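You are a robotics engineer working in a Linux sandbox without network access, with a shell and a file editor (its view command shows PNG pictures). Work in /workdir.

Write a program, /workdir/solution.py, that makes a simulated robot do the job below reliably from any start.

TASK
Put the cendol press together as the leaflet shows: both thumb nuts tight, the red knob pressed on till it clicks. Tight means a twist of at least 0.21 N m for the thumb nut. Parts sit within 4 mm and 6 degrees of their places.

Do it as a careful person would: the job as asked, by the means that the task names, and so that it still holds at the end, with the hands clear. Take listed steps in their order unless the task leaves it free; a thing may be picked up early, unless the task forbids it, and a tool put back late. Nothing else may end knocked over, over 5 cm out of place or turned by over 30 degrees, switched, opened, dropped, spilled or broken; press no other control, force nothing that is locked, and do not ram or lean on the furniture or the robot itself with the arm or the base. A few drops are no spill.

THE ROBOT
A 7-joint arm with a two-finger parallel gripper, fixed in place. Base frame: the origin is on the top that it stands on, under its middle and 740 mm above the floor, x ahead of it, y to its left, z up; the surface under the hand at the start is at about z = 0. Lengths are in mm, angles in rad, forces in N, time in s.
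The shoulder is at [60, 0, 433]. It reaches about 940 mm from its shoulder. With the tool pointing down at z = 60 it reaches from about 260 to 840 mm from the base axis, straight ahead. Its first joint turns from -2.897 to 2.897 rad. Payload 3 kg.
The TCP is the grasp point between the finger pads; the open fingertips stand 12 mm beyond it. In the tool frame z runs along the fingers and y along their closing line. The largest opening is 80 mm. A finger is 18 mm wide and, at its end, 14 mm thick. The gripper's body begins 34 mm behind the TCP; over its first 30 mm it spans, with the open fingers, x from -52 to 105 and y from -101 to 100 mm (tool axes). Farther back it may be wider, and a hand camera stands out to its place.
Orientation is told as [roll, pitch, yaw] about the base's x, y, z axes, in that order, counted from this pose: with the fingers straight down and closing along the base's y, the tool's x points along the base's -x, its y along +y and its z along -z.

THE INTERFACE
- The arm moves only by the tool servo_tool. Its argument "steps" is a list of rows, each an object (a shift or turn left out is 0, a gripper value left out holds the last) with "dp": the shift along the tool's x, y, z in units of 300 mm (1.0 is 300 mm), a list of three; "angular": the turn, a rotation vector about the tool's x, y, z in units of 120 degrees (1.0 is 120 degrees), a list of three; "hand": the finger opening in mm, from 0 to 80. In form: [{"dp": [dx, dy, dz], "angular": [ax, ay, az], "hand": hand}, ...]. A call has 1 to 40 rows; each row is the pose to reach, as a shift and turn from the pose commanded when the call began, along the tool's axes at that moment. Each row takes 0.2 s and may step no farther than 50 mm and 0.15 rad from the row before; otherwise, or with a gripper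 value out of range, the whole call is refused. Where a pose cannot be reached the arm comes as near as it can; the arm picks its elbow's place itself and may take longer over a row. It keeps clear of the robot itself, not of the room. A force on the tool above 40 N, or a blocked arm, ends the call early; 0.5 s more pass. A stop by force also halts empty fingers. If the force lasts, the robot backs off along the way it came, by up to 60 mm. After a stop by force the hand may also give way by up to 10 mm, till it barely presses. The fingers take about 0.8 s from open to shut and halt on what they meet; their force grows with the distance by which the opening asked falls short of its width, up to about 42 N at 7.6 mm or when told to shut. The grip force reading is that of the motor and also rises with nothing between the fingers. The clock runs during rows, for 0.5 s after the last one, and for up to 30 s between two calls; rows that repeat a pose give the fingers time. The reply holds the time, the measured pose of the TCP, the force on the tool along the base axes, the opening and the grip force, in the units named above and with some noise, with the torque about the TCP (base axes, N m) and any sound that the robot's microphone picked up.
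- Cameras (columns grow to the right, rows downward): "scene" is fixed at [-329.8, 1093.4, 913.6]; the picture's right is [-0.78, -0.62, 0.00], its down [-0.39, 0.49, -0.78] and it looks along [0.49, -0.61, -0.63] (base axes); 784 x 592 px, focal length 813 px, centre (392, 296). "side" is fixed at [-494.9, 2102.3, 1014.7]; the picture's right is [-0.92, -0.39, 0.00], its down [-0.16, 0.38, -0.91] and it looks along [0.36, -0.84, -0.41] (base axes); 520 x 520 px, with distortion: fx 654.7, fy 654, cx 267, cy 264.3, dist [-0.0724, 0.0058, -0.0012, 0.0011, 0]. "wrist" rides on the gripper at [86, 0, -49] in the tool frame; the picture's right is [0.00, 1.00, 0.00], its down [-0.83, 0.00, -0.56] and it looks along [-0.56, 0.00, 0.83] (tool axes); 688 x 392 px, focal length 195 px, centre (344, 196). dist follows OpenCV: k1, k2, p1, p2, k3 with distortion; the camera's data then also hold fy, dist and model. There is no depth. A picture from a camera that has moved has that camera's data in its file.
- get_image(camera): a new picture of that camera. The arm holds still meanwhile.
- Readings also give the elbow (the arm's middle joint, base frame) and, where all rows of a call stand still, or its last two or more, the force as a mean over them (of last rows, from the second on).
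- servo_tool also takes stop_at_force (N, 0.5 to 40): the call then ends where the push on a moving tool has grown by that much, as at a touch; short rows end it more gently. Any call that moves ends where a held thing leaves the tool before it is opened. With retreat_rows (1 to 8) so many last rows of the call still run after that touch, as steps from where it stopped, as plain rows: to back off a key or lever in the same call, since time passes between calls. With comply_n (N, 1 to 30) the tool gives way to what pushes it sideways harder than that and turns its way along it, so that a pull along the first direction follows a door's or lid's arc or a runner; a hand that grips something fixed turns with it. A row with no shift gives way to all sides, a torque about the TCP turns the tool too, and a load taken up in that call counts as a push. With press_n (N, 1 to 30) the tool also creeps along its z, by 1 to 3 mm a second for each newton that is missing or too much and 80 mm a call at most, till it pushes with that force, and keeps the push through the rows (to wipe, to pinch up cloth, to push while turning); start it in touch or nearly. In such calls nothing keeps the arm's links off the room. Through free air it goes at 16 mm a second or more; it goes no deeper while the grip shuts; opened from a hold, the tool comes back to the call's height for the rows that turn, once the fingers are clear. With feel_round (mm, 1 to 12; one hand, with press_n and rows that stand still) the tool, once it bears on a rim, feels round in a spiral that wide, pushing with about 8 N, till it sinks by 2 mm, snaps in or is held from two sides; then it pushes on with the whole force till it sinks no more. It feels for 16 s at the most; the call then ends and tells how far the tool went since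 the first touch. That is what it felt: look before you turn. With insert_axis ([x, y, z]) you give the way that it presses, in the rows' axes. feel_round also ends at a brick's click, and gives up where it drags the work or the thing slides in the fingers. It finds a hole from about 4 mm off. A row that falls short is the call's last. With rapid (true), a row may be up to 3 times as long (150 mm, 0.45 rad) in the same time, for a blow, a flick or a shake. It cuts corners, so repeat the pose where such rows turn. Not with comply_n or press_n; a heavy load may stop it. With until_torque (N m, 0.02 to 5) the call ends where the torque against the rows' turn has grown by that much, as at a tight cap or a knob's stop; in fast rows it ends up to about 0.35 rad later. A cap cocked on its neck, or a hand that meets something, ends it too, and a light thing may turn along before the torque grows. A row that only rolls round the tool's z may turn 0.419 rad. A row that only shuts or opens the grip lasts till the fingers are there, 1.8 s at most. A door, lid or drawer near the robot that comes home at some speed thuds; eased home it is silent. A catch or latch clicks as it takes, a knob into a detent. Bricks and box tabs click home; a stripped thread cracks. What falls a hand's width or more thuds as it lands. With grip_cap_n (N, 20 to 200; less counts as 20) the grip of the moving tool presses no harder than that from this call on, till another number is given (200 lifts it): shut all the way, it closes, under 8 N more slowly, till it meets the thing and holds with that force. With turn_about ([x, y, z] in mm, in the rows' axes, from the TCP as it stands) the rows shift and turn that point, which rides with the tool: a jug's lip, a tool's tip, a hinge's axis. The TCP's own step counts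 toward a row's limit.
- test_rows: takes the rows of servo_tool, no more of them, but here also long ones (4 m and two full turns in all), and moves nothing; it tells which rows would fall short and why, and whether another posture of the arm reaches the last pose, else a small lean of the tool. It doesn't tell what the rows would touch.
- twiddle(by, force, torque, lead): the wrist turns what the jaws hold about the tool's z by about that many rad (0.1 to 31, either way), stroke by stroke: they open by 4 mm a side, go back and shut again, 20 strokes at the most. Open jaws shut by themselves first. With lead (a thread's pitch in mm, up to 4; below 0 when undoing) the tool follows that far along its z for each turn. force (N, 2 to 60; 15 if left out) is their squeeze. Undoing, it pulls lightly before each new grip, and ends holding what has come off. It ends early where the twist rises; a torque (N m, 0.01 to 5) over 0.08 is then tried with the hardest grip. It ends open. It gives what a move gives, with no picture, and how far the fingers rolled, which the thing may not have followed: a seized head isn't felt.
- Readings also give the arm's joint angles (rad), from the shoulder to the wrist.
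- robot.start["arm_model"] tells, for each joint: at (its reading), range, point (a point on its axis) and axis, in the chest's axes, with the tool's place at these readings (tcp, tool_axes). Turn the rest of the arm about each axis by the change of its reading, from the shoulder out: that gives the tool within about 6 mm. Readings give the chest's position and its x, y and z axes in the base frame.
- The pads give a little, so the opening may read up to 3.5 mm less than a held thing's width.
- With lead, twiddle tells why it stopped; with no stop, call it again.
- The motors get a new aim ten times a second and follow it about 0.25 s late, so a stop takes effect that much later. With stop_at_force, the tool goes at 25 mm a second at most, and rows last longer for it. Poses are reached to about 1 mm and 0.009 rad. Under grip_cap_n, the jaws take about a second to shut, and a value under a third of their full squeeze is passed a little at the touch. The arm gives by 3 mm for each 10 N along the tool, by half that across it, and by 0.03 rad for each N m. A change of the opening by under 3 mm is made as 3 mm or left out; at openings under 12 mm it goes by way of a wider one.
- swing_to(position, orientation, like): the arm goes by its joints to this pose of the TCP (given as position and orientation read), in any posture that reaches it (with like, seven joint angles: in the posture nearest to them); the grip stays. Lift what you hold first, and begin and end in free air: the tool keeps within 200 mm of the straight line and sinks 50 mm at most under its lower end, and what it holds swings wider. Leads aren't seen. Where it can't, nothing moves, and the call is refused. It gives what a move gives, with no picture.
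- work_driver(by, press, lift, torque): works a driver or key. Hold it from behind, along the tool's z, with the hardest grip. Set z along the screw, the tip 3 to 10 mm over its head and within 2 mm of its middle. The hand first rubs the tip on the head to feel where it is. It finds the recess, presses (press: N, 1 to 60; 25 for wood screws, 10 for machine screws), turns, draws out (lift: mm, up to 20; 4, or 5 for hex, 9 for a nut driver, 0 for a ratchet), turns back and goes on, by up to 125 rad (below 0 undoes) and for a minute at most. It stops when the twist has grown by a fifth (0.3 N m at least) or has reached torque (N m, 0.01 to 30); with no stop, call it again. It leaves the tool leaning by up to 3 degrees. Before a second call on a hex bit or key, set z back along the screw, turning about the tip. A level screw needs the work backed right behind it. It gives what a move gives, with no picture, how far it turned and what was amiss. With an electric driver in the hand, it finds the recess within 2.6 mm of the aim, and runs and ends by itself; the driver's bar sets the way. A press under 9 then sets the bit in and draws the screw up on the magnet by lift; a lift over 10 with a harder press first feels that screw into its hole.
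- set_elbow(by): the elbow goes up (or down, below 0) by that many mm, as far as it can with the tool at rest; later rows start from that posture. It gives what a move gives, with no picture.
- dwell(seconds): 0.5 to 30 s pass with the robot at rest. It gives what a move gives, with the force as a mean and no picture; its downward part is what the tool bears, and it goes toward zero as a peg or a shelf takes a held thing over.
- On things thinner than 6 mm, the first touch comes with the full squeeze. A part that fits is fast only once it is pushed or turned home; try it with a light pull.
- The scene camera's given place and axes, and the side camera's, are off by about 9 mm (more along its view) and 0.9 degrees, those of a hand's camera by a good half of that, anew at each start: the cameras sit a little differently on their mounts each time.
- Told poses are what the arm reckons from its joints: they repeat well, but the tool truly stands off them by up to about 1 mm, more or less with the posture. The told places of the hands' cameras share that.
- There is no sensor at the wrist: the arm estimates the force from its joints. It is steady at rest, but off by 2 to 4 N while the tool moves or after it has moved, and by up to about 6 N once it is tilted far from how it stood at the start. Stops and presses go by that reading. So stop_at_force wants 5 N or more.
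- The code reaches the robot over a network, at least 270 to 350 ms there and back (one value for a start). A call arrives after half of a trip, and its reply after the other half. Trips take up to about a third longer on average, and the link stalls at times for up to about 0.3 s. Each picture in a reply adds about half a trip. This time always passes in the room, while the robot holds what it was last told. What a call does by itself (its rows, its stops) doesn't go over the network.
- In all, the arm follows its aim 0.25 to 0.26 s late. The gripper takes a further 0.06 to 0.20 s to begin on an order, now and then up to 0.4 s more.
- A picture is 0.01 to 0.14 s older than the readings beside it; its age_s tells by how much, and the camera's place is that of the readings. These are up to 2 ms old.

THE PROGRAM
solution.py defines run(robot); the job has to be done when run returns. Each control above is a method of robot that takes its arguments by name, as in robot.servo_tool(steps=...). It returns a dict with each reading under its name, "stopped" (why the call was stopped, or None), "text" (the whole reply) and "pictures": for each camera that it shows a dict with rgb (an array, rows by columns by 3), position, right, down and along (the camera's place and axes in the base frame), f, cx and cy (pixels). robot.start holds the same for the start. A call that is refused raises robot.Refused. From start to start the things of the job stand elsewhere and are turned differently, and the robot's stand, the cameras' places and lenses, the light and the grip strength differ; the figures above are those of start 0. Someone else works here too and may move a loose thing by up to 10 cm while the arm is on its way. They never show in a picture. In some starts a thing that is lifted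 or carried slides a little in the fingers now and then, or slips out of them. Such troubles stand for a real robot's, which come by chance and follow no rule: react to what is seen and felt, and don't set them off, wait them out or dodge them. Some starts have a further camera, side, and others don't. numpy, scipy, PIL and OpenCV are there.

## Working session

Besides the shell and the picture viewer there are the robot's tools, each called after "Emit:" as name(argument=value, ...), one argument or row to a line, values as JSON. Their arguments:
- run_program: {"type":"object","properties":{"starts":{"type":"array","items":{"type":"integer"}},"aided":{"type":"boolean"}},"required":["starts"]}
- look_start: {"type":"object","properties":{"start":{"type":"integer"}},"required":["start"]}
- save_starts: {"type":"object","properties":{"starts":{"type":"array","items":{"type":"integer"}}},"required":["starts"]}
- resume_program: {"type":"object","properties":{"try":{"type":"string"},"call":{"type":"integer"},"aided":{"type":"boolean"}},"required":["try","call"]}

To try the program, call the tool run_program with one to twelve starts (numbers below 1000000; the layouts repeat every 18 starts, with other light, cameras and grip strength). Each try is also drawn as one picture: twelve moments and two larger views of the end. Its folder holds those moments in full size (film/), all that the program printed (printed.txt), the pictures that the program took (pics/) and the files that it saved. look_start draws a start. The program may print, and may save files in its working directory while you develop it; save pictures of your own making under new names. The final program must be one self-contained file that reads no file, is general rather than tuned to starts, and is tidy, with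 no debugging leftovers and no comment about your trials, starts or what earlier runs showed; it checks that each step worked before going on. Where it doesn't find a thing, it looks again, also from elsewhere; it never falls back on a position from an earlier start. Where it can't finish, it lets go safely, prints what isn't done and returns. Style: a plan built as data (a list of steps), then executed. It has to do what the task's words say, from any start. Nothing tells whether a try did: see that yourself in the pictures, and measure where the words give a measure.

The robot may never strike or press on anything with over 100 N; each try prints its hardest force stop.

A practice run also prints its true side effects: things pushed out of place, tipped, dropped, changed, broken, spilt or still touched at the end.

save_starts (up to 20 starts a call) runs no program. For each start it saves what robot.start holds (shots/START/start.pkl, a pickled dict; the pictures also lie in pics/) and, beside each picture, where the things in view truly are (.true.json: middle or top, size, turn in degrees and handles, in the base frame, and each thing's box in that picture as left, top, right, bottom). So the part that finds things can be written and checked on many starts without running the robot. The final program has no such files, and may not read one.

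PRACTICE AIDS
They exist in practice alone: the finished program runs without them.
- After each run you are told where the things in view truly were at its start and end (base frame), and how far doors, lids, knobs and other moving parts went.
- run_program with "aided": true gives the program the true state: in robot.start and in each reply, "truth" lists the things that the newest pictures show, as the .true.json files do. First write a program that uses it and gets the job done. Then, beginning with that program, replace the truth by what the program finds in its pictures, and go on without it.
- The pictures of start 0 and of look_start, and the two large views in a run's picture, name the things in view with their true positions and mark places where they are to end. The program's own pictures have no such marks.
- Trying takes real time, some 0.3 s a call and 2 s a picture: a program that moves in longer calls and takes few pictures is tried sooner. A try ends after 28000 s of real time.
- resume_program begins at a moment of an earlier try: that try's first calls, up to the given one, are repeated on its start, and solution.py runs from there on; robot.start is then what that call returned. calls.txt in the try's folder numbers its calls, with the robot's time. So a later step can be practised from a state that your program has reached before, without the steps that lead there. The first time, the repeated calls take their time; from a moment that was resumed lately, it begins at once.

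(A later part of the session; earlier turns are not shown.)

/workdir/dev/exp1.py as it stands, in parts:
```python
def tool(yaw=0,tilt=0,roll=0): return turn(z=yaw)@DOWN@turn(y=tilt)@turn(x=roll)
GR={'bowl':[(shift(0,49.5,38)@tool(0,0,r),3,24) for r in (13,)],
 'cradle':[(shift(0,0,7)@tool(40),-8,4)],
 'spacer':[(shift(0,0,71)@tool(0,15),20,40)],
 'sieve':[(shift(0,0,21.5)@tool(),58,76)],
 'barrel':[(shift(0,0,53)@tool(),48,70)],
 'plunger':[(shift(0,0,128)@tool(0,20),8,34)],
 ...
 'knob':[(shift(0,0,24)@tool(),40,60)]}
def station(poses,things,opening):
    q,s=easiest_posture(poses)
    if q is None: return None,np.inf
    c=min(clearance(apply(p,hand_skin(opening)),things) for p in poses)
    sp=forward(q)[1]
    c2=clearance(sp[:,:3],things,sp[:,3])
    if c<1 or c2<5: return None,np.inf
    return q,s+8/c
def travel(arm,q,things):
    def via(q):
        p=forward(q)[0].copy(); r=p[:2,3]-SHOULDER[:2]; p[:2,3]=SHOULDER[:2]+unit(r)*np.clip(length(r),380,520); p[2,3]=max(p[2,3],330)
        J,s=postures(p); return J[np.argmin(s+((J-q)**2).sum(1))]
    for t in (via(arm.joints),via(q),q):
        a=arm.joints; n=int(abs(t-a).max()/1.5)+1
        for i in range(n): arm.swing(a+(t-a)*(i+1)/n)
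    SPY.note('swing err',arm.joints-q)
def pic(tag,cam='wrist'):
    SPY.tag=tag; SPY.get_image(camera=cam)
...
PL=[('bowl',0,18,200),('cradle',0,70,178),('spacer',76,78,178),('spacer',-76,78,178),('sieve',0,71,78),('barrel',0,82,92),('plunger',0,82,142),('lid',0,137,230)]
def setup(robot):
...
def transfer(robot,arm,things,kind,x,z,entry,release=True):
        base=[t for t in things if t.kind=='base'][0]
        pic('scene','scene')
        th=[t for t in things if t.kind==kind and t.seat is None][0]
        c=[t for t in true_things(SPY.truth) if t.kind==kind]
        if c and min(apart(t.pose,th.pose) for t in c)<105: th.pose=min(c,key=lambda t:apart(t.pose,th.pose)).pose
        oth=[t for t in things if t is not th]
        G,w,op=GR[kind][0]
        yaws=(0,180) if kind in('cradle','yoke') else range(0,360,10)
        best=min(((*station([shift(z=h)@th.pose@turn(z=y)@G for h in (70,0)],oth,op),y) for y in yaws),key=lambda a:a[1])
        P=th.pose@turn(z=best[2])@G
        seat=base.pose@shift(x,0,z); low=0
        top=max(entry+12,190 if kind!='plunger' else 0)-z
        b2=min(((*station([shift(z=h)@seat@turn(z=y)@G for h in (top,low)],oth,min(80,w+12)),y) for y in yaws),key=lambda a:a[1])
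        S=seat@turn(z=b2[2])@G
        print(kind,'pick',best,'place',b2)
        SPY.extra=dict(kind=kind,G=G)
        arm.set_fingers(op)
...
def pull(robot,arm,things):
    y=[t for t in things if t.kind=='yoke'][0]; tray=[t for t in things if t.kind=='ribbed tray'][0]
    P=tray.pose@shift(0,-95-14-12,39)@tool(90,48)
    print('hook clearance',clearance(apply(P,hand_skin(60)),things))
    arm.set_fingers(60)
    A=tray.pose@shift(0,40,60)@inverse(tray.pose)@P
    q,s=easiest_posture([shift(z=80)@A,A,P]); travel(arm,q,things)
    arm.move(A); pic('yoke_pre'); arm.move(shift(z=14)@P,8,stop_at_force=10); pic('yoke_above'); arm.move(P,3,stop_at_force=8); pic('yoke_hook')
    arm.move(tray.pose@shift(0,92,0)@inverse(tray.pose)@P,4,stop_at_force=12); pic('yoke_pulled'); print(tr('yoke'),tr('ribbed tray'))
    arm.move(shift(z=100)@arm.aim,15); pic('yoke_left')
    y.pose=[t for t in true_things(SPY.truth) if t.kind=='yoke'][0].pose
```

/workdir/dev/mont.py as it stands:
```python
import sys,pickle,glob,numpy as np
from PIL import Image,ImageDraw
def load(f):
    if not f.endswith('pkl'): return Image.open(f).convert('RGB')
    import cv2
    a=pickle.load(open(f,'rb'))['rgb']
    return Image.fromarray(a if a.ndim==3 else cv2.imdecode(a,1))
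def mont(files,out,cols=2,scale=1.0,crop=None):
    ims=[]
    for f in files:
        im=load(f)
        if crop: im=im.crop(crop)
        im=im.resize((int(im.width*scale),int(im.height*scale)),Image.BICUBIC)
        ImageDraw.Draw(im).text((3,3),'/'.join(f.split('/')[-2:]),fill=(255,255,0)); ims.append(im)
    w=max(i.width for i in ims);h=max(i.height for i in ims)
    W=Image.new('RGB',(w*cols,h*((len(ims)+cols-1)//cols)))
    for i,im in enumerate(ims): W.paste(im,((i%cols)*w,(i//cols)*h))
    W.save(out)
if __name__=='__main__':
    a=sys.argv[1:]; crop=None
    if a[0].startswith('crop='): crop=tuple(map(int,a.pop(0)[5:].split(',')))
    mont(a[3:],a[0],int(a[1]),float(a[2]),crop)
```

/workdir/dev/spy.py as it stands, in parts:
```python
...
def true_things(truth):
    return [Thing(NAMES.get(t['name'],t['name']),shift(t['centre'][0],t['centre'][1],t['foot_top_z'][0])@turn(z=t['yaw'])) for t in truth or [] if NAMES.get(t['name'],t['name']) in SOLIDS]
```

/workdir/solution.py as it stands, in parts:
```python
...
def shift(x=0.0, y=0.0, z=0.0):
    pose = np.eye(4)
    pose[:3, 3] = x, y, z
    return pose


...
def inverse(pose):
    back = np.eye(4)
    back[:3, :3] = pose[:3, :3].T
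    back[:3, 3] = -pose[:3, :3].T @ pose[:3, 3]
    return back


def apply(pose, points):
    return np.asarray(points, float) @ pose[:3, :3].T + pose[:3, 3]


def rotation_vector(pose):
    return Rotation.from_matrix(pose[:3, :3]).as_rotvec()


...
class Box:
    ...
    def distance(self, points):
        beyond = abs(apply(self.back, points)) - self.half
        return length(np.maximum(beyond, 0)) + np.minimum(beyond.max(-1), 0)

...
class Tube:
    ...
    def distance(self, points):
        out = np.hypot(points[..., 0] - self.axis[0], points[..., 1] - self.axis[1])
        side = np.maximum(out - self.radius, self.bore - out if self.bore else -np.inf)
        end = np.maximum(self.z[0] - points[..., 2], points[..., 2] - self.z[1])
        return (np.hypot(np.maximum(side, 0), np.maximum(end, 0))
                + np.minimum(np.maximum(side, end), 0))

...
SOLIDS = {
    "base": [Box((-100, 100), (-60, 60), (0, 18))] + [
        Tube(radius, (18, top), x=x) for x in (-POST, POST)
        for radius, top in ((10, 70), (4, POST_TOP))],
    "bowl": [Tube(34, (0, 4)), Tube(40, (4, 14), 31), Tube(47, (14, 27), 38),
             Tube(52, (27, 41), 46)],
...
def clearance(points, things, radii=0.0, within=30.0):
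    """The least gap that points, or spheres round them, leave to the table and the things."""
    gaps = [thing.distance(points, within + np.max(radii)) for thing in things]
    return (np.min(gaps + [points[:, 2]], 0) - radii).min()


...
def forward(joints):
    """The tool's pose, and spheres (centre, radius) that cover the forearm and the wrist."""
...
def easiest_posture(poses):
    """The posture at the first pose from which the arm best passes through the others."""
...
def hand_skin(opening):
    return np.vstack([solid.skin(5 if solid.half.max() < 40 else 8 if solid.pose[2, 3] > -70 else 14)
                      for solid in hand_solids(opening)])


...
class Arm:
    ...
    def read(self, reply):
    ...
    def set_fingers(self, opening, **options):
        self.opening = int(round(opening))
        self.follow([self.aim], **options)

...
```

Emit:
run_program(
  starts=[16],
  aided=true,
)

```text
start 16: the program crashed; ended at 497 s after 286 calls; force stops 1, the hardest at 40 N; side effects: press barrel is still touched; picture: runs/011_start16/film.png
truly, at the start (base frame, mm): press base middle [303.0, 274.0, 89.0], turned 169.0 degrees; enamel bowl middle [345.0, 475.0, 24.0], turned -90.0 degrees; spacer middle [360.0, 85.0, 41.0], turned -90.0 degrees; spacer middle [360.0, -65.0, 41.0], turned -90.0 degrees; cradle plate middle [263.0, 10.0, 23.0], turned -90.0 degrees; yoke bar middle [190.0, 10.0, 25.0], turned -90.0 degrees; sieve cup middle [210.0, 617.0, 15.0], turned -90.0 degrees; barrel middle [370.0, 617.0, 34.0], turned -90.0 degrees; plunger middle [290.0, 617.0, 78.0], turned -90.0 degrees; barrel lid middle [186.0, 449.0, 12.0], turned -69.0 degrees; thumb nut middle [360.0, 38.0, 12.0], turned -90.0 degrees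; thumb nut middle [360.0, -18.0, 12.0], turned -90.0 degrees; palm knob middle [307.0, 563.0, 20.0], turned -92.0 degrees; draining tray middle [285.0, 535.0, 7.0], turned -90.0 degrees; cendol press leaflet middle [543.0, 352.0, 133.0], turned -90.0 degrees
truly, at the end (base frame, mm): press base middle [303.0, 274.0, 89.0], turned 169.0 degrees; enamel bowl middle [302.0, 275.0, 38.0], turned -173.0 degrees; spacer middle [229.0, 289.0, 115.0], turned -52.0 degrees; spacer middle [377.0, 259.0, 115.0], turned -29.0 degrees; cradle plate middle [303.0, 274.0, 74.0], turned -11.0 degrees; yoke bar middle [188.0, 10.0, 25.0], turned -90.0 degrees; sieve cup middle [304.0, 274.0, 82.0], turned -71.0 degrees; barrel middle [198.0, 11.0, 160.0], turned 18.0 degrees; plunger middle [191.0, 10.0, 206.0], turned 178.0 degrees; barrel lid middle [196.0, 444.0, 12.0], turned -63.0 degrees; thumb nut middle [360.0, 38.0, 12.0], turned -90.0 degrees; thumb nut middle [360.0, -18.0, 12.0], turned -90.0 degrees; palm knob middle [337.0, 508.0, 20.0], turned -105.0 degrees; ribbed tray middle [285.0, 10.0, 10.0], turned -90.0 degrees
 -0.  ,  1.82,  0.01,  0.52, -0.94]), np.float64(3.543538244218706), 220) place (array([ 0.84, -0.04,  0.  ,  2.83,  0.  ,  0.35, -1.76]), np.float64(3.4821464092936067), 340)
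[{'centre': [303.0, 274.0, 82.0], 'yaw': -71.0, 'tilt': 0, 'foot_top_z': [71.0, 92.0]}] [{'centre': [303.0, 274.0, 89.0], 'yaw': 169.0, 'tilt': 0, 'foot_top_z': [0.0, 178.0]}]
barrel pick (array([ 1.09,  0.86,  0.01,  1.59, -0.02,  0.69,  0.59]), np.float64(0.36982990342148103), 120) place (array([ 0.82, -0.15,  0.03,  2.83,  0.01,  0.46, -2.81]), np.float64(0.6364677021572448), 40)
[{'centre': [303.0, 274.0, 112.0], 'yaw': 89.0, 'tilt': 0, 'foot_top_z': [82.0, 142.0]}] [{'centre': [303.0, 274.0, 89.0], 'yaw': 169.0, 'tilt': 0, 'foot_top_z': [0.0, 178.0]}]
plunger pick (array([ 1.22,  0.82, -0.  ,  1.38, -0.  ,  1.29, -0.01]), np.float64(0.2973668216843952), 160) place (array([ 0.84, -0.1 ,  0.01,  2.57, -0.  ,  1.02, -0.01]), np.float64(0.3342126850364529), 240)
[{'centre': [303.0, 274.0, 156.0], 'yaw': -111.0, 'tilt': 0, 'foot_top_z': [82.0, 230.0]}] [{'centre': [303.0, 274.0, 89.0], 'yaw': 169.0, 'tilt': 0, 'foot_top_z': [0.0, 178.0]}]
lid pick (array([ 1.29,  0.78,  0.03,  1.85, -0.09,  1.24, -0.03]), np.float64(3.18565511211328), 150) place (array([ 0.68,  0.19,  0.26,  2.32, -0.22,  1.37, -0.13]), np.float64(1.6997342243116866), 260)
[{'centre': [196.0, 444.0, 12.0], 'yaw': -63.0, 'tilt': 0, 'foot_top_z': [4.0, 20.0]}] [{'centre': [303.0, 274.0, 89.0], 'yaw': 169.0, 'tilt': 0, 'foot_top_z': [0.0, 178.0]}]
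hook clearance 0.4693415608869884
[{'centre': [188.0, 10.0, 25.0], 'yaw': -90.0, 'tilt': 0, 'foot_top_z': [19.0, 31.0]}] [{'centre': [285.0, 10.0, 10.0], 'yaw': -90.0, 'tilt': 0, 'foot_top_z': [0.0, 19.0]}]
yoke pick (None, inf, 0) place (array([ 0.74, -0.12,  0.02,  2.77,  0.01,  0.5 ,  0.95]), np.float64(1.3032004517927152), 180)
Traceback (most recent call last):
  File "solution.py", line 531, in run
    transfer(robot,arm,things,'yoke',0,152,230)
    ~~~~~~~~^^^^^^^^^^^^^^^^^^^^^^^^^^^^^^^^^^^
  File "solution.py", line 484, in transfer
    J,s=postures(shift(z=130)@P); travel(arm,J[np.argmin(((J-best[0])**2).sum(1))],oth)
                                                           ~^~~~~~~~
TypeError: unsupported operand type(s) for -: 'float' and 'NoneType'
```

```bash
cd /workdir && cat > dev/lg.sh <<'EOF'
#!/bin/bash
# lg.sh run from to
sed -n "/$2/,/${3:-NEVER}/p" runs/$1*/log.txt | grep -v " picture" | sed 's/q\[[^]]*\] //; s/{.stop_at_force.: \([0-9]*\)}/s\1/; s/force was asked.*//; s/{.mean force.*//' | cut -c1-${4:-170}
EOF
chmod +x dev/lg.sh; dev/lg.sh 011 "lid pick" "yoke pick" | awk 'NR<34 || NR>75'; python3 dev/mont.py v/a.png 2 1 runs/011_start16/*lid_{pre,at,shut,up,over,hover}.pkl
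```

```text
>> lid pick (array([ 1.29,  0.78,  0.03,  1.85, -0.09,  1.24, -0.03]), np.float64(3.18565511211328), 150) place (array([ 0.68,  0.19,  0.26,  2.32, -0.22,  1.37, -0.13]),
227 t389.5 servo1  p[302.6,273.9,281.4] o[-0.002,0.351,0.857] F[-1.3,-2.3,-0.1] M[0.28,-0.1,-0.04] w74.4/0.1  
228 t390.7 swing  p[311.7,284.5,330.0] o[-0.002,0.349,0.859] F[-0.3,0.5,-1.4] M[-0.01,0.18,0.05] w74.4/0.0  
229 t392.8 swing  p[186.4,451.4,329.9] o[-0.002,0.737,1.412] F[1.2,-0.7,-2.6] M[0.08,0.12,-0.06] w74.4/0.0  
230 t394.3 swing  p[185.8,451.2,151.3] o[-0.002,0.738,1.41] F[1.6,-1.4,-0.5] M[0.22,0.17,-0.03] w74.4/0.1  
## swing err [ 0.01  0.   -0.01 -0.01  0.01  0.01 -0.  ]
231 t395.8 servo3  p[186.4,450.6,81.4] o[-0.002,0.736,1.41] F[0.3,-1.8,0.2] M[0.14,0.09,0.07] w74.4/0.1  
233 t398.0 servo4  p[186.1,451.1,40.9] o[-0.002,0.736,1.41] F[-1.1,-1.7,0.4] M[0.29,-0.04,0.17] w74.4/0.1  
234 t400.0 servo6 s8 p[186.5,451.1,21.4] o[-0.002,0.735,1.41] F[0.0,-1.6,-0.7] M[0.14,-0.01,0.08] w74.4/0.1  
236 t406.4 servo1  p[186.5,451.1,21.4] o[0.0,0.735,1.413] F[0.1,-0.9,-1.0] M[-0.02,0.13,0.1] w53.9/24.4  
## [{'centre': [187.0, 446.0, 12.0], 'yaw': -62.0, 'tilt': 0, 'foot_top_z': [4.0, 20.0]}]
238 t408.6 servo4  p[186.4,450.7,50.6] o[0.003,0.739,1.415] F[-1.9,-1.0,-4.1] M[0.07,0.12,-0.03] w54.2/25.2  
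239 t410.9 servo5  p[186.0,451.0,151.7] o[0.0,0.731,1.414] F[-0.4,-1.4,-0.8] M[0.26,0.03,-0.02] w0.0/18.0  {'heard': 'thud'}
## [{'centre': [196.0, 444.0, 12.0], 'yaw': -63.0, 'tilt': 0, 'foot_top_z': [4.0, 20.0]}]
241 t413.0 swing  p[186.1,451.0,330.6] o[0.002,0.726,1.414] F[-1.1,-0.7,0.3] M[0.13,0.03,0.02] w0.0/17.8  
242 t415.0 swing  p[312.1,284.2,329.6] o[0.004,0.732,1.209] F[-1.2,0.2,-0.1] M[0.1,0.1,0.19] w0.0/17.2  
243 t416.3 swing  p[303.7,276.2,259.1] o[0.002,0.735,1.21] F[-1.8,-1.4,1.5] M[0.31,-0.03,0.2] w0.0/17.2  
## swing err [-0.02  0.    0.02 -0.   -0.    0.    0.  ]
## [{'centre': [196.0, 444.0, 12.0], 'yaw': -63.0, 'tilt': 0, 'foot_top_z': [4.0, 20.0]}] seat [303. 274. 137.]
245 t418.1 servo2 s10 p[303.4,276.0,251.7] o[0.002,0.733,1.209] F[-0.8,-0.7,-2.3] M[0.11,0.14,0.3] w0.0/17.9  
246 t419.1 servo1  p[303.4,275.9,251.8] o[0.002,0.733,1.209] F[-0.9,-0.8,-2.4] M[0.11,0.16,0.28] w0.0/17.9  
## [{'centre': [196.0, 444.0, 12.0], 'yaw': -63.0, 'tilt': 0, 'foot_top_z': [4.0, 20.0]}]
248 t420.7 servo1  p[303.4,275.9,251.8] o[0.002,0.733,1.209] F[-0.9,-0.8,-2.3] M[0.1,0.13,0.28] w0.0/17.4  
249 t423.7 servo27 s13 p[304.1,276.4,245.8] o[0.002,0.733,1.209] F[0.7,-0.8,0.6] M[0.15,0.15,0.12] w0.0/17.2 stopped in row 11: the force on the tool changed by as much  
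## peck [0. 0. 0.] 228.29994476017026
## [{'centre': [196.0, 444.0, 12.0], 'yaw': -63.0, 'tilt': 0, 'foot_top_z': [4.0, 20.0]}]
251 t425.3 servo1  p[302.8,276.7,249.0] o[0.002,0.733,1.209] F[1.3,-1.8,-1.4] M[0.24,0.22,-0.19] w0.0/17.3  
252 t427.9 servo27 s13 p[303.4,277.1,245.4] o[0.003,0.733,1.209] F[-0.5,-1.1,1.1] M[0.18,0.03,0.08] w0.0/17.5 stopped in row 9: the force on the tool changed by as much a
## peck [-0.91  0.63  0.18] 227.89997140892487
## [{'centre': [196.0, 444.0, 12.0], 'yaw': -63.0, 'tilt': 0, 'foot_top_z': [4.0, 20.0]}]
254 t429.5 servo1  p[303.8,275.8,249.2] o[0.002,0.733,1.209] F[-0.5,-0.6,-0.9] M[0.14,0.13,0.03] w0.0/18.0  
255 t432.3 servo27 s13 p[303.8,277.1,245.6] o[0.003,0.733,1.209] F[-2.1,-0.9,-0.2] M[0.06,0.02,0.1] w0.0/17.3 stopped in row 10: the force on the tool changed by as much 
## peck [-0.38  0.41  0.15] 228.09997140892486
```

View /workdir/v/a.png

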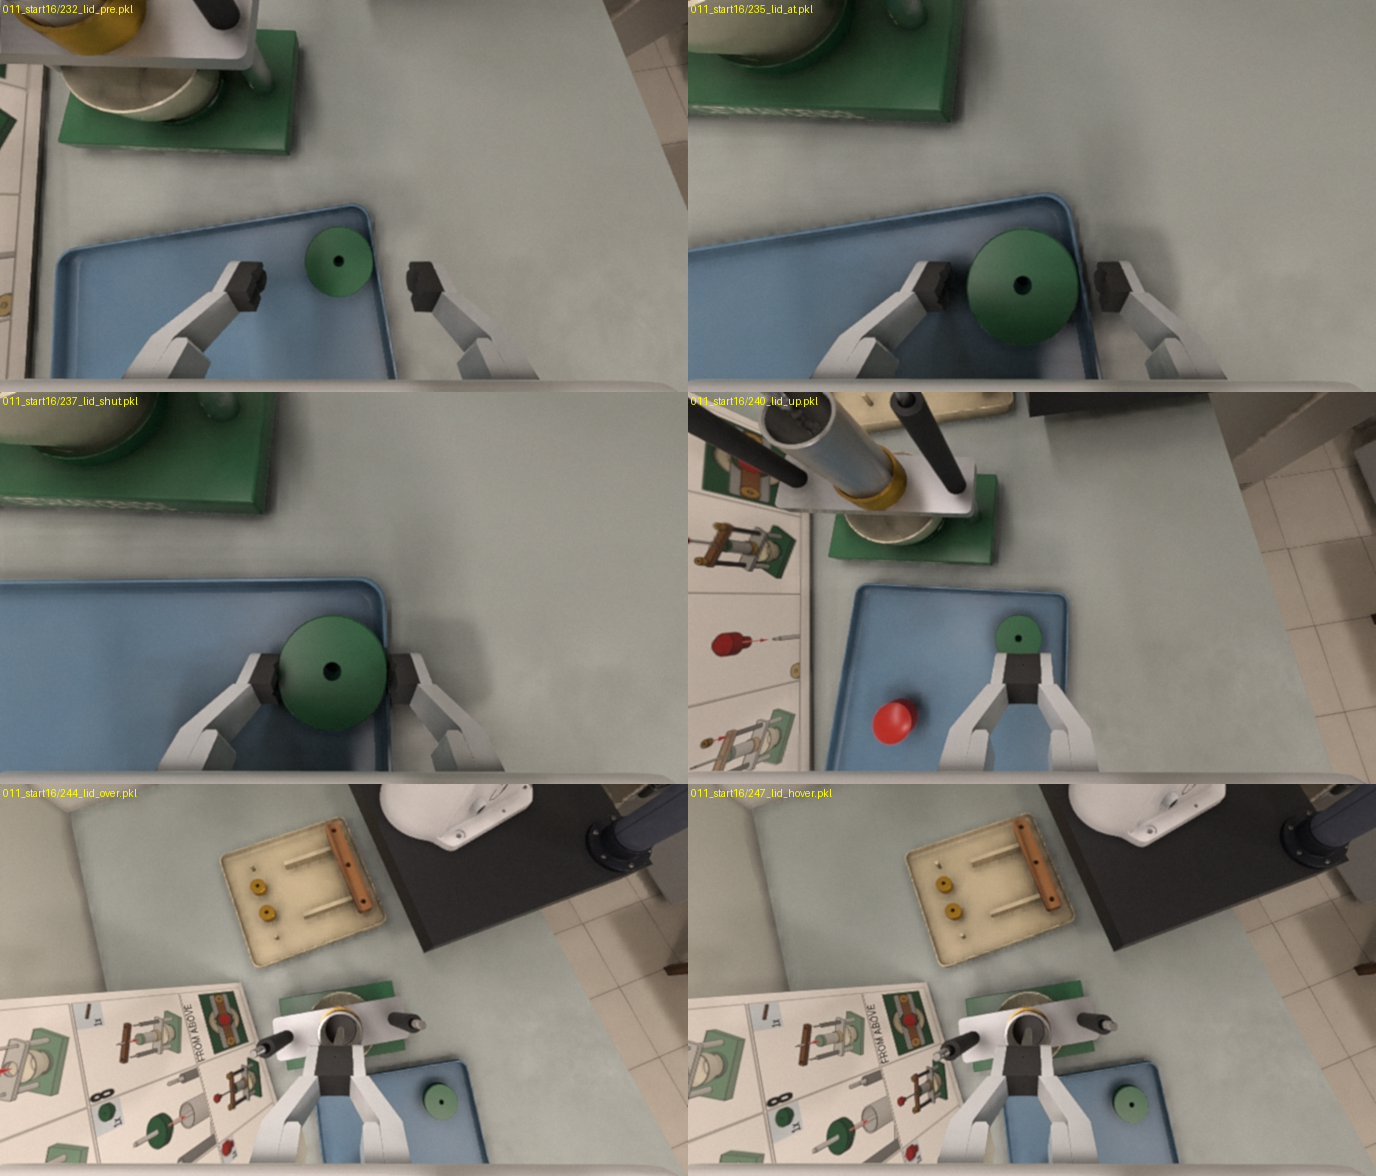

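```bash
cd /workdir && python3 - <<'EOF'
s=open('dev/exp1.py').read()
s=s.replace("def station(poses,things,opening):","def station(poses,things,opening,w=None):").replace("    sp=forward(q)[1]\n","    if w and w>0: c=min(c,clearance(apply(poses[-1],hand_skin(w)),things))\n    sp=forward(q)[1]\n")
s=s.replace("for h in (70,0)],oth,op),y)","for h in (70,0)],oth,op,w),y)").replace("shift(0,-95-14-12,39)@tool(90,48)","shift(0,-95-14-9,39)@tool(90,52)")
open('dev/exp1.py','w').write(s)
EOF
cat src/[a-d]_*.py dev/spy.py dev/exp1.py - > solution.py <<'EOF'
START=16
def run(robot):
    robot,arm,things=setup(robot)
    for p in PL:
        if not transfer(robot,arm,things,*p): return
    pull(robot,arm,things)
    transfer(robot,arm,things,'yoke',0,152,230)
EOF
```

```text
(no output)
```

Emit:
run_program(
  starts=[16],
  aided=true,
)

```text
start 16: the program crashed; ended at 403 s after 240 calls; force stops 0; side effects: none; picture: runs/012_start16/film.png
truly, at the start (base frame, mm): press base middle [303.0, 274.0, 89.0], turned 169.0 degrees; enamel bowl middle [345.0, 475.0, 24.0], turned -90.0 degrees; spacer middle [360.0, 85.0, 41.0], turned -90.0 degrees; spacer middle [360.0, -65.0, 41.0], turned -90.0 degrees; cradle plate middle [263.0, 10.0, 23.0], turned -90.0 degrees; yoke bar middle [190.0, 10.0, 25.0], turned -90.0 degrees; sieve cup middle [210.0, 617.0, 15.0], turned -90.0 degrees; barrel middle [370.0, 617.0, 34.0], turned -90.0 degrees; plunger middle [290.0, 617.0, 78.0], turned -90.0 degrees; barrel lid middle [186.0, 449.0, 12.0], turned -69.0 degrees; thumb nut middle [360.0, 38.0, 12.0], turned -90.0 degrees; thumb nut middle [360.0, -18.0, 12.0], turned -90.0 degrees; palm knob middle [307.0, 563.0, 20.0], turned -92.0 degrees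; draining tray middle [285.0, 535.0, 7.0], turned -90.0 degrees; cendol press leaflet middle [543.0, 352.0, 133.0], turned -90.0 degrees
truly, at the end (base frame, mm): press base middle [303.0, 274.0, 89.0], turned 169.0 degrees; enamel bowl middle [302.0, 274.0, 38.0], turned -174.0 degrees; spacer middle [229.0, 289.0, 115.0], turned -52.0 degrees; spacer middle [378.0, 259.0, 115.0], turned -30.0 degrees; cradle plate middle [303.0, 274.0, 74.0], turned -11.0 degrees; yoke bar middle [190.0, 10.0, 25.0], turned -90.0 degrees; sieve cup middle [303.0, 274.0, 82.0], turned -71.0 degrees; barrel middle [302.0, 274.0, 112.0], turned 89.0 degrees; plunger middle [302.0, 274.0, 156.0], turned -111.0 degrees; barrel lid middle [186.0, 449.0, 12.0], turned -69.0 degrees; thumb nut middle [360.0, 38.0, 12.0], turned -90.0 degrees; thumb nut middle [360.0, -18.0, 12.0], turned -90.0 degrees; palm knob middle [307.0, 563.0, 20.0], turned -92.0 degrees; cendol press leaflet middle [543.0, 352.0, 133.0], turned -90.0 degrees; draining tray middle [285.0, 535.0, 7.0], turned -90.0 degrees; ribbed tray middle [285.0, 10.0, 10.0], turned -90.0 degrees
'centre': [303.0, 274.0, 89.0], 'yaw': 169.0, 'tilt': 0, 'foot_top_z': [0.0, 178.0]}]
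spacer pick (array([-0.24,  0.15,  0.03,  2.82, -0.04,  0.43, -0.01]), np.float64(0.42562100144055626), 80) place (array([ 1.21,  0.02, -0.52,  2.5 , -0.04,  0.88, -0.13]), np.float64(1.672869801230083), 240)
[{'centre': [229.0, 289.0, 115.0], 'yaw': -52.0, 'tilt': 0, 'foot_top_z': [78.0, 152.0]}, {'centre': [378.0, 259.0, 115.0], 'yaw': -30.0, 'tilt': 0, 'foot_top_z': [78.0, 152.0]}] [{'centre': [303.0, 274.0, 89.0], 'yaw': 169.0, 'tilt': 0, 'foot_top_z': [0.0, 178.0]}]
sieve pick (array([ 1.34,  0.8 , -0.  ,  1.82,  0.01,  0.52, -0.94]), np.float64(3.543538244218706), 220) place (array([ 0.84, -0.04,  0.  ,  2.83,  0.  ,  0.35, -1.76]), np.float64(3.4821464092936067), 340)
[{'centre': [304.0, 274.0, 82.0], 'yaw': -71.0, 'tilt': 0, 'foot_top_z': [71.0, 92.0]}] [{'centre': [303.0, 274.0, 89.0], 'yaw': 169.0, 'tilt': 0, 'foot_top_z': [0.0, 178.0]}]
barrel pick (array([ 1.09,  0.86,  0.01,  1.59, -0.02,  0.69,  0.59]), np.float64(0.36982990342148103), 120) place (array([ 0.82, -0.15,  0.03,  2.83,  0.01,  0.46, -2.81]), np.float64(0.6364677021572448), 40)
[{'centre': [302.0, 274.0, 112.0], 'yaw': 89.0, 'tilt': 0, 'foot_top_z': [82.0, 142.0]}] [{'centre': [303.0, 274.0, 89.0], 'yaw': 169.0, 'tilt': 0, 'foot_top_z': [0.0, 178.0]}]
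plunger pick (array([ 1.22,  0.82, -0.  ,  1.38, -0.  ,  1.29, -0.01]), np.float64(0.2973668216843952), 160) place (array([ 0.84, -0.1 ,  0.01,  2.57, -0.  ,  1.02, -0.01]), np.float64(0.3342126850364529), 240)
[{'centre': [302.0, 274.0, 156.0], 'yaw': -111.0, 'tilt': 0, 'foot_top_z': [82.0, 231.0]}] [{'centre': [303.0, 274.0, 89.0], 'yaw': 169.0, 'tilt': 0, 'foot_top_z': [0.0, 178.0]}]
lid pick (None, inf, 0) place (array([ 0.68,  0.19,  0.26,  2.32, -0.22,  1.37, -0.13]), np.float64(1.6997342243116866), 260)
Traceback (most recent call last):
  File "solution.py", line 530, in run
    if not transfer(robot,arm,things,*p): return
           ~~~~~~~~^^^^^^^^^^^^^^^^^^^^^
  File "solution.py", line 485, in transfer
    J,s=postures(shift(z=130)@P); travel(arm,J[np.argmin(((J-best[0])**2).sum(1))],oth)
                                                           ~^~~~~~~~
TypeError: unsupported operand type(s) for -: 'float' and 'NoneType'
```

```bash
cd /workdir && cat >> dev/exp1.py <<'EOF'
def refresh(things):
    pic('scene','scene'); new=true_things(SPY.truth); kinds={t.kind for t in new}
    things[:]=[t for t in things if t.kind not in kinds]+new
    for t in things:
        if t.pose[2,3]>60 or t.kind=='bowl' and t.pose[2,3]>15: t.seat=t.pose
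EOF
cat src/[a-d]_*.py dev/spy.py dev/exp1.py - > solution.py <<'EOF'
START=16
def run(robot):
    robot,arm,things=setup(robot); refresh(things)
    GR['lid']=[(shift(1.5,0,26.3)@tool(0,42),54,70)]
    for p in PL[-1:]:
        if not transfer(robot,arm,things,*p): return
    pull(robot,arm,things)
    transfer(robot,arm,things,'yoke',0,152,230)
EOF
```

```text
(no output)
```

Emit:
resume_program(
  try="012_start16",
  call=240,
  aided=true,
)

```text
start 16: the program crashed; ended at 485 s after 52 calls; force stops 0; side effects: none; picture: runs/013_start16/film.png
truly, at the start (base frame, mm): press base middle [303.0, 274.0, 89.0], turned 169.0 degrees; enamel bowl middle [345.0, 475.0, 24.0], turned -90.0 degrees; spacer middle [360.0, 85.0, 41.0], turned -90.0 degrees; spacer middle [360.0, -65.0, 41.0], turned -90.0 degrees; cradle plate middle [263.0, 10.0, 23.0], turned -90.0 degrees; yoke bar middle [190.0, 10.0, 25.0], turned -90.0 degrees; sieve cup middle [210.0, 617.0, 15.0], turned -90.0 degrees; barrel middle [370.0, 617.0, 34.0], turned -90.0 degrees; plunger middle [290.0, 617.0, 78.0], turned -90.0 degrees; barrel lid middle [186.0, 449.0, 12.0], turned -69.0 degrees; thumb nut middle [360.0, 38.0, 12.0], turned -90.0 degrees; thumb nut middle [360.0, -18.0, 12.0], turned -90.0 degrees; palm knob middle [307.0, 563.0, 20.0], turned -92.0 degrees; draining tray middle [285.0, 535.0, 7.0], turned -90.0 degrees; cendol press leaflet middle [543.0, 352.0, 133.0], turned -90.0 degrees
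truly, at the end (base frame, mm): press base middle [303.0, 274.0, 89.0], turned 169.0 degrees; enamel bowl middle [302.0, 274.0, 38.0], turned -174.0 degrees; spacer middle [229.0, 289.0, 115.0], turned -52.0 degrees; spacer middle [378.0, 259.0, 115.0], turned -30.0 degrees; cradle plate middle [303.0, 274.0, 74.0], turned -11.0 degrees; yoke bar middle [190.0, 10.0, 25.0], turned -90.0 degrees; sieve cup middle [302.0, 274.0, 82.0], turned -71.0 degrees; barrel middle [302.0, 273.0, 112.0], turned 89.0 degrees; plunger middle [301.0, 273.0, 156.0], turned -112.0 degrees; barrel lid middle [301.0, 273.0, 144.0], turned -114.0 degrees; thumb nut middle [360.0, 38.0, 12.0], turned -90.0 degrees; thumb nut middle [360.0, -18.0, 12.0], turned -90.0 degrees; palm knob middle [307.0, 563.0, 20.0], turned -92.0 degrees; ribbed tray middle [285.0, 10.0, 10.0], turned -90.0 degrees; cendol press leaflet middle [543.0, 352.0, 133.0], turned -90.0 degrees
lid pick (array([ 1.29,  0.76,  0.03,  1.86, -0.09,  1.25, -0.03]), np.float64(5.842962545239759), 150) place (array([ 0.92,  0.16, -0.16,  2.31,  0.19,  1.39,  0.14]), np.float64(1.5842449098346254), 220)
[{'centre': [301.0, 273.0, 144.0], 'yaw': -114.0, 'tilt': 0, 'foot_top_z': [136.0, 152.0]}] [{'centre': [303.0, 274.0, 89.0], 'yaw': 169.0, 'tilt': 0, 'foot_top_z': [0.0, 178.0]}]
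hook clearance 2.922135783687964
[{'centre': [190.0, 10.0, 25.0], 'yaw': -90.0, 'tilt': 0, 'foot_top_z': [19.0, 31.0]}] [{'centre': [285.0, 10.0, 10.0], 'yaw': -90.0, 'tilt': 0, 'foot_top_z': [0.0, 19.0]}]
yoke pick (None, inf, 0) place (array([ 0.74, -0.12,  0.02,  2.77,  0.01,  0.5 ,  0.95]), np.float64(1.2750873654043922), 180)
Traceback (most recent call last):
  File "solution.py", line 538, in run
    transfer(robot,arm,things,'yoke',0,152,230)
    ~~~~~~~~^^^^^^^^^^^^^^^^^^^^^^^^^^^^^^^^^^^
  File "solution.py", line 485, in transfer
    J,s=postures(shift(z=130)@P); travel(arm,J[np.argmin(((J-best[0])**2).sum(1))],oth)
                                                           ~^~~~~~~~
TypeError: unsupported operand type(s) for -: 'float' and 'NoneType'
```

```bash
cd /workdir && dev/lg.sh 013 "lid pick" "yoke pick" 200; python3 dev/mont.py v/a.png 2 1 runs/013_start16/*{lid_{shut,hover,down,done},yoke_{pre,above,hook,pulled}}.pkl
```

```text
>> lid pick (array([ 1.29,  0.76,  0.03,  1.86, -0.09,  1.25, -0.03]), np.float64(5.842962545239759), 150) place (array([ 0.92,  0.16, -0.16,  2.31,  0.19,  1.39,  0.14]), np.float64(1.584244909834625
3 t406.0 servo1  p[302.8,273.9,282.0] o[0.0,0.347,0.855] F[1.6,0.1,-2.0] M[-0.03,0.28,-0.11] w70.4/0.0  
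4 t407.3 swing  p[312.2,284.0,330.1] o[0.0,0.345,0.855] F[-0.1,-2.0,-0.7] M[0.15,0.04,-0.08] w70.4/0.0  
5 t409.3 swing  p[186.1,450.8,329.9] o[0.005,0.736,1.419] F[-0.2,-2.9,0.0] M[0.38,-0.02,0.07] w70.4/0.1  
6 t410.8 swing  p[186.2,450.1,160.0] o[0.0,0.736,1.413] F[-0.7,-1.0,-0.9] M[0.03,0.08,0.22] w70.4/0.1  
## swing err [-0.  0.  0. -0. -0.  0.  0.]
7 t412.3 servo3  p[186.2,450.9,90.5] o[0.002,0.735,1.414] F[0.4,-2.2,-0.5] M[0.27,0.12,0.03] w70.4/0.1  
9 t414.6 servo5  p[186.1,451.0,50.3] o[0.0,0.735,1.414] F[-1.2,-1.6,-1.0] M[0.14,-0.03,0.37] w70.4/0.0  
10 t416.5 servo5 s8 p[186.5,450.8,29.9] o[0.0,0.735,1.414] F[-2.6,-1.1,0.9] M[0.2,-0.09,0.38] w70.4/0.1  
11 t417.6 servo1  p[186.4,450.8,30.1] o[0.0,0.733,1.413] F[-2.6,-1.2,0.9] M[0.23,-0.07,0.38] w70.4/0.1  
12 t418.6 servo1  p[186.3,449.9,30.4] o[0.002,0.733,1.412] F[-2.6,-1.0,0.5] M[0.18,-0.19,0.31] w70.4/0.1  
13 t419.6 servo1  p[186.0,450.0,30.4] o[0.002,0.733,1.413] F[-2.5,-1.1,0.5] M[0.2,-0.15,0.32] w70.4/0.1  
14 t420.7 servo1  p[186.0,450.0,30.4] o[0.002,0.733,1.413] F[-2.6,-1.1,0.6] M[0.19,-0.19,0.31] w70.4/0.0  
15 t421.8 servo1  p[186.9,450.7,30.4] o[0.0,0.733,1.413] F[-2.4,-1.2,0.6] M[0.22,-0.2,0.29] w70.4/0.1  
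16 t422.8 servo1  p[185.5,450.7,30.1] o[0.002,0.735,1.414] F[-2.0,-0.6,0.0] M[0.15,-0.12,0.25] w70.4/0.1  
18 t425.3 servo1  p[186.1,450.5,30.4] o[0.0,0.735,1.412] F[-2.0,-0.4,0.3] M[0.14,-0.11,0.28] w50.8/24.6  
## [{'centre': [185.0, 446.0, 12.0], 'yaw': -62.0, 'tilt': 0, 'foot_top_z': [4.0, 20.0]}]
20 t427.5 servo4  p[186.0,450.8,60.3] o[0.002,0.733,1.414] F[-0.4,-0.8,-0.9] M[0.07,0.02,0.08] w50.8/25.1  
21 t429.5 servo6  p[186.6,450.1,159.8] o[0.002,0.735,1.412] F[-0.8,-2.3,-1.5] M[0.29,0.14,0.04] w50.8/24.9  
## [{'centre': [186.0, 446.0, 142.0], 'yaw': -62.0, 'tilt': 0, 'foot_top_z': [133.0, 150.0]}]
23 t431.6 swing  p[186.6,449.7,330.4] o[0.002,0.735,1.414] F[-0.1,-0.5,-2.2] M[-0.04,0.11,-0.01] w50.8/24.4  
24 t433.4 swing  p[313.0,283.7,330.4] o[0.0,0.731,0.504] F[-0.3,-0.6,-1.5] M[0.06,0.21,0.05] w50.8/24.7  
25 t434.7 swing  p[304.1,274.5,267.8] o[0.0,0.731,0.506] F[0.0,-0.8,-0.9] M[0.18,0.08,0.1] w50.8/24.9  
## swing err [-0.02 -0.    0.02  0.   -0.   -0.    0.  ]
## [{'centre': [300.0, 272.0, 250.0], 'yaw': -114.0, 'tilt': 1, 'foot_top_z': [242.0, 258.0]}] seat [303. 274. 137.]
27 t436.5 servo2 s10 p[304.2,274.8,260.4] o[0.0,0.733,0.506] F[-0.8,-1.3,-0.4] M[0.25,-0.08,0.18] w50.8/24.9  
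## [{'centre': [300.0, 272.0, 242.0], 'yaw': -114.0, 'tilt': 1, 'foot_top_z': [234.0, 250.0]}]
29 t438.1 servo1  p[304.1,274.7,260.3] o[0.0,0.732,0.506] F[-0.9,-1.4,-0.4] M[0.22,-0.09,0.18] w50.8/24.7  
30 t444.1 servo26 s13 p[304.3,275.0,234.7] o[0.0,0.732,0.506] F[-1.0,-0.5,1.1] M[0.26,-0.17,0.23] w50.8/24.8  
31 t452.6 servo38 s13 p[305.4,275.8,162.1] o[-0.004,0.731,0.505] F[-0.5,-1.8,7.9] M[0.02,0.08,0.18] w50.5/25.3  
## peck [0. 0. 0.] 135.7971195937651
## foot z 135.7971195937651
## [{'centre': [301.0, 273.0, 144.0], 'yaw': -114.0, 'tilt': 0, 'foot_top_z': [136.0, 152.0]}]
33 t454.8 servo1  p[305.5,275.9,162.0] o[0.0,0.731,0.506] F[-0.4,0.0,-1.2] M[0.1,0.14,0.16] w65.7/0.0  
34 t456.4 servo4  p[304.2,274.0,199.5] o[-0.002,0.731,0.504] F[-1.2,1.3,-1.8] M[-0.03,0.2,0.07] w65.7/0.0  
>> [{'centre': [301.0, 273.0, 144.0], 'yaw': -114.0, 'tilt': 0, 'foot_top_z': [136.0, 152.0]}] [{'centre': [303.0, 274.0, 89.0], 'yaw': 169.0, 'tilt': 0, 'foot_top_z': [0.0, 178.0]}]
36 t458.8 servo5  p[304.2,274.1,268.5] o[0.0,0.73,0.506] F[0.1,0.2,-2.7] M[0.04,0.3,-0.09] w65.7/0.0  
>> hook clearance 2.922135783687964
37 t460.0 servo1  p[304.2,274.2,268.3] o[0.0,0.731,0.506] F[0.0,0.2,-2.6] M[0.05,0.31,-0.07] w59.5/0.1  
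38 t461.4 swing  p[313.1,283.5,330.1] o[-0.002,0.73,0.505] F[0.4,0.2,-0.1] M[0.06,0.15,0.08] w59.5/0.1  
39 t464.1 swing  p[438.8,27.1,329.9] o[0.007,0.906,0.005] F[-1.0,0.5,-0.4] M[0.15,-0.09,0.22] w59.5/0.0  
40 t467.1 swing  p[207.6,10.2,178.6] o[-0.002,0.908,-0.001] F[-0.2,0.4,-1.0] M[0.25,0.21,0.19] w59.5/0.1  
## swing err [-0.04  0.    0.04 -0.   -0.   -0.    0.  ]
41 t468.8 servo4  p[207.4,10.5,98.7] o[-0.002,0.909,-0.002] F[-1.1,-0.9,-1.4] M[0.24,0.09,0.25] w59.5/0.1  
43 t471.9 servo8 s10 p[181.9,9.7,70.3] o[-0.003,0.908,-0.001] F[-0.1,0.2,0.8] M[0.15,0.02,0.14] w59.5/0.1  {'out of reach,approached as far as the arm can': "row 6 (row 6: the arm would meet the robot
45 t473.7 servo12 s8 p[182.0,9.6,70.3] o[-0.003,0.908,-0.001] F[-0.1,0.2,0.8] M[0.15,0.02,0.14] w59.5/0.0  {'out of reach,approached as far as the arm can': "row 2 (row 2: the arm would meet the robot
47 t479.2 servo21 s12 p[259.2,10.3,38.5] o[-0.003,0.908,-0.001] F[-0.1,0.1,-1.1] M[-0.02,0.09,0.14] w59.5/0.1  
>> [{'centre': [190.0, 10.0, 25.0], 'yaw': -90.0, 'tilt': 0, 'foot_top_z': [19.0, 31.0]}] [{'centre': [285.0, 10.0, 10.0], 'yaw': -90.0, 'tilt': 0, 'foot_top_z': [0.0, 19.0]}]
49 t482.0 servo7  p[258.7,10.0,138.4] o[-0.004,0.906,-0.002] F[1.1,1.6,0.1] M[0.03,0.11,0.1] w59.5/0.1  
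>> yoke pick (None, inf, 0) place (array([ 0.74, -0.12,  0.02,  2.77,  0.01,  0.5 ,  0.95]), np.float64(1.2750873654043922), 180)
```

View /workdir/v/a.png

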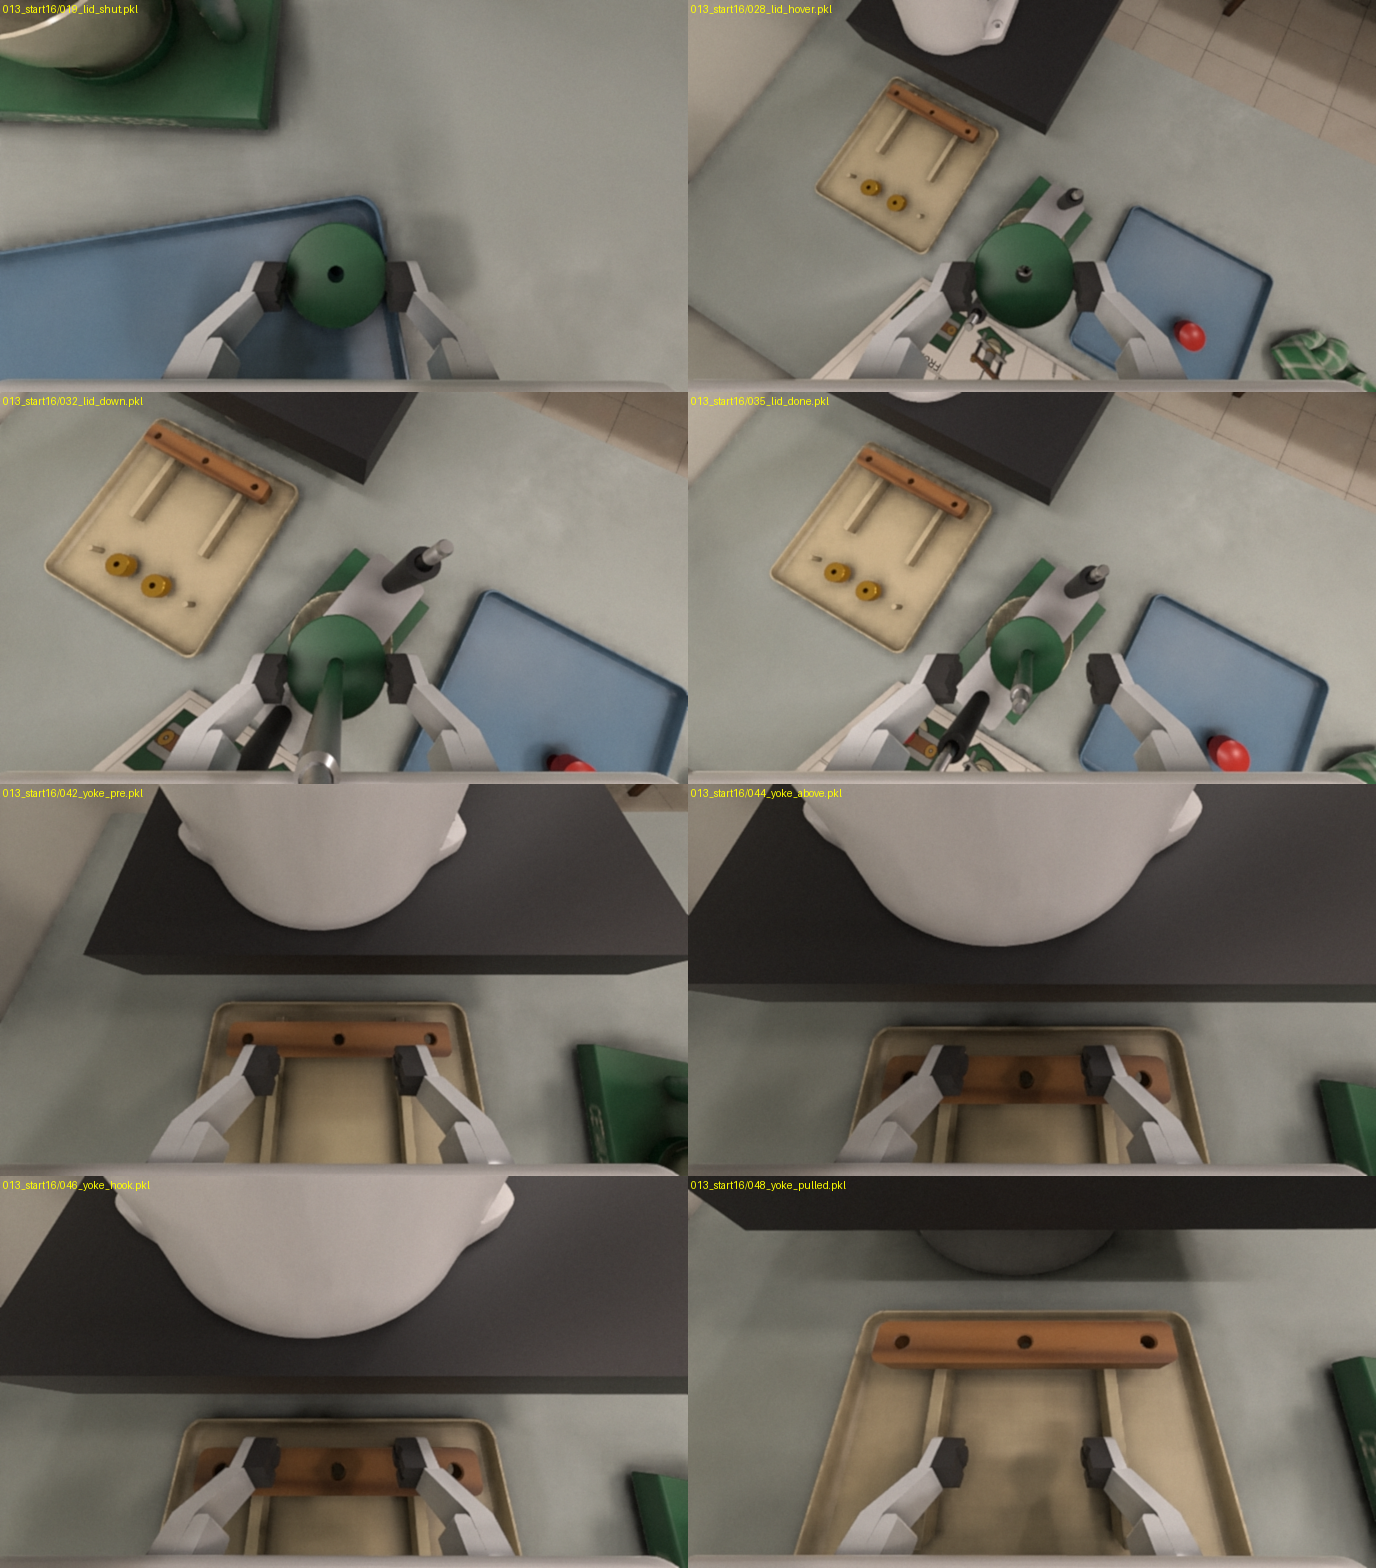

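```bash
cd /workdir && cat src/[a-d]_*.py dev/spy.py dev/exp1.py - > solution.py <<'EOF'
START=16
def test(arm,poses):
    steps=[inverse(arm.aim)@p for p in poses]
    return SPY.test_rows(steps=[{"dp":(s[:3,3]/300).tolist(),"hand":float(arm.opening),"angular":(rotation_vector(s)/np.radians(120)).tolist()} for s in steps])['text']
def run(robot):
    robot,arm,things=setup(robot)
    import pickle; out=[]
    stand=[t for t in things if t.kind=='stand']
    for op in (0,60):
      arm.set_fingers(op)
      for yaw,tilts in ((0,(15,30,45,55,65,75)),(25,(30,45,60)),(50,(30,45,60)),(180,(0,-15,-30))):
        q,s=easiest_posture([shift(400,-60,330)@tool(yaw,tilts[1])]); travel(arm,q,things)
        for tilt in tilts:
          for y,z in ((10,38),(-70,38),(90,38),(-170,38),(10,130)):
            xs=np.arange(255,140,-3.)
            ps=[shift(x,y,z)@tool(yaw,tilt) for x in [330]+list(xs)]
            t=test(arm,ps); m=re.search(r'rows? (\d+)',t)
            k=int(m[1])-1 if m else None
            print(op,yaw,tilt,y,z,'x',ps[k][0,3] if m else None, [round(float(sd.distance(apply(ps[k],hand_skin(op))).min())) for sd in SOLIDS['stand']] if m else '', t[-45:] if 'body' not in t else '')
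EOF
```

```text
(no output)
```

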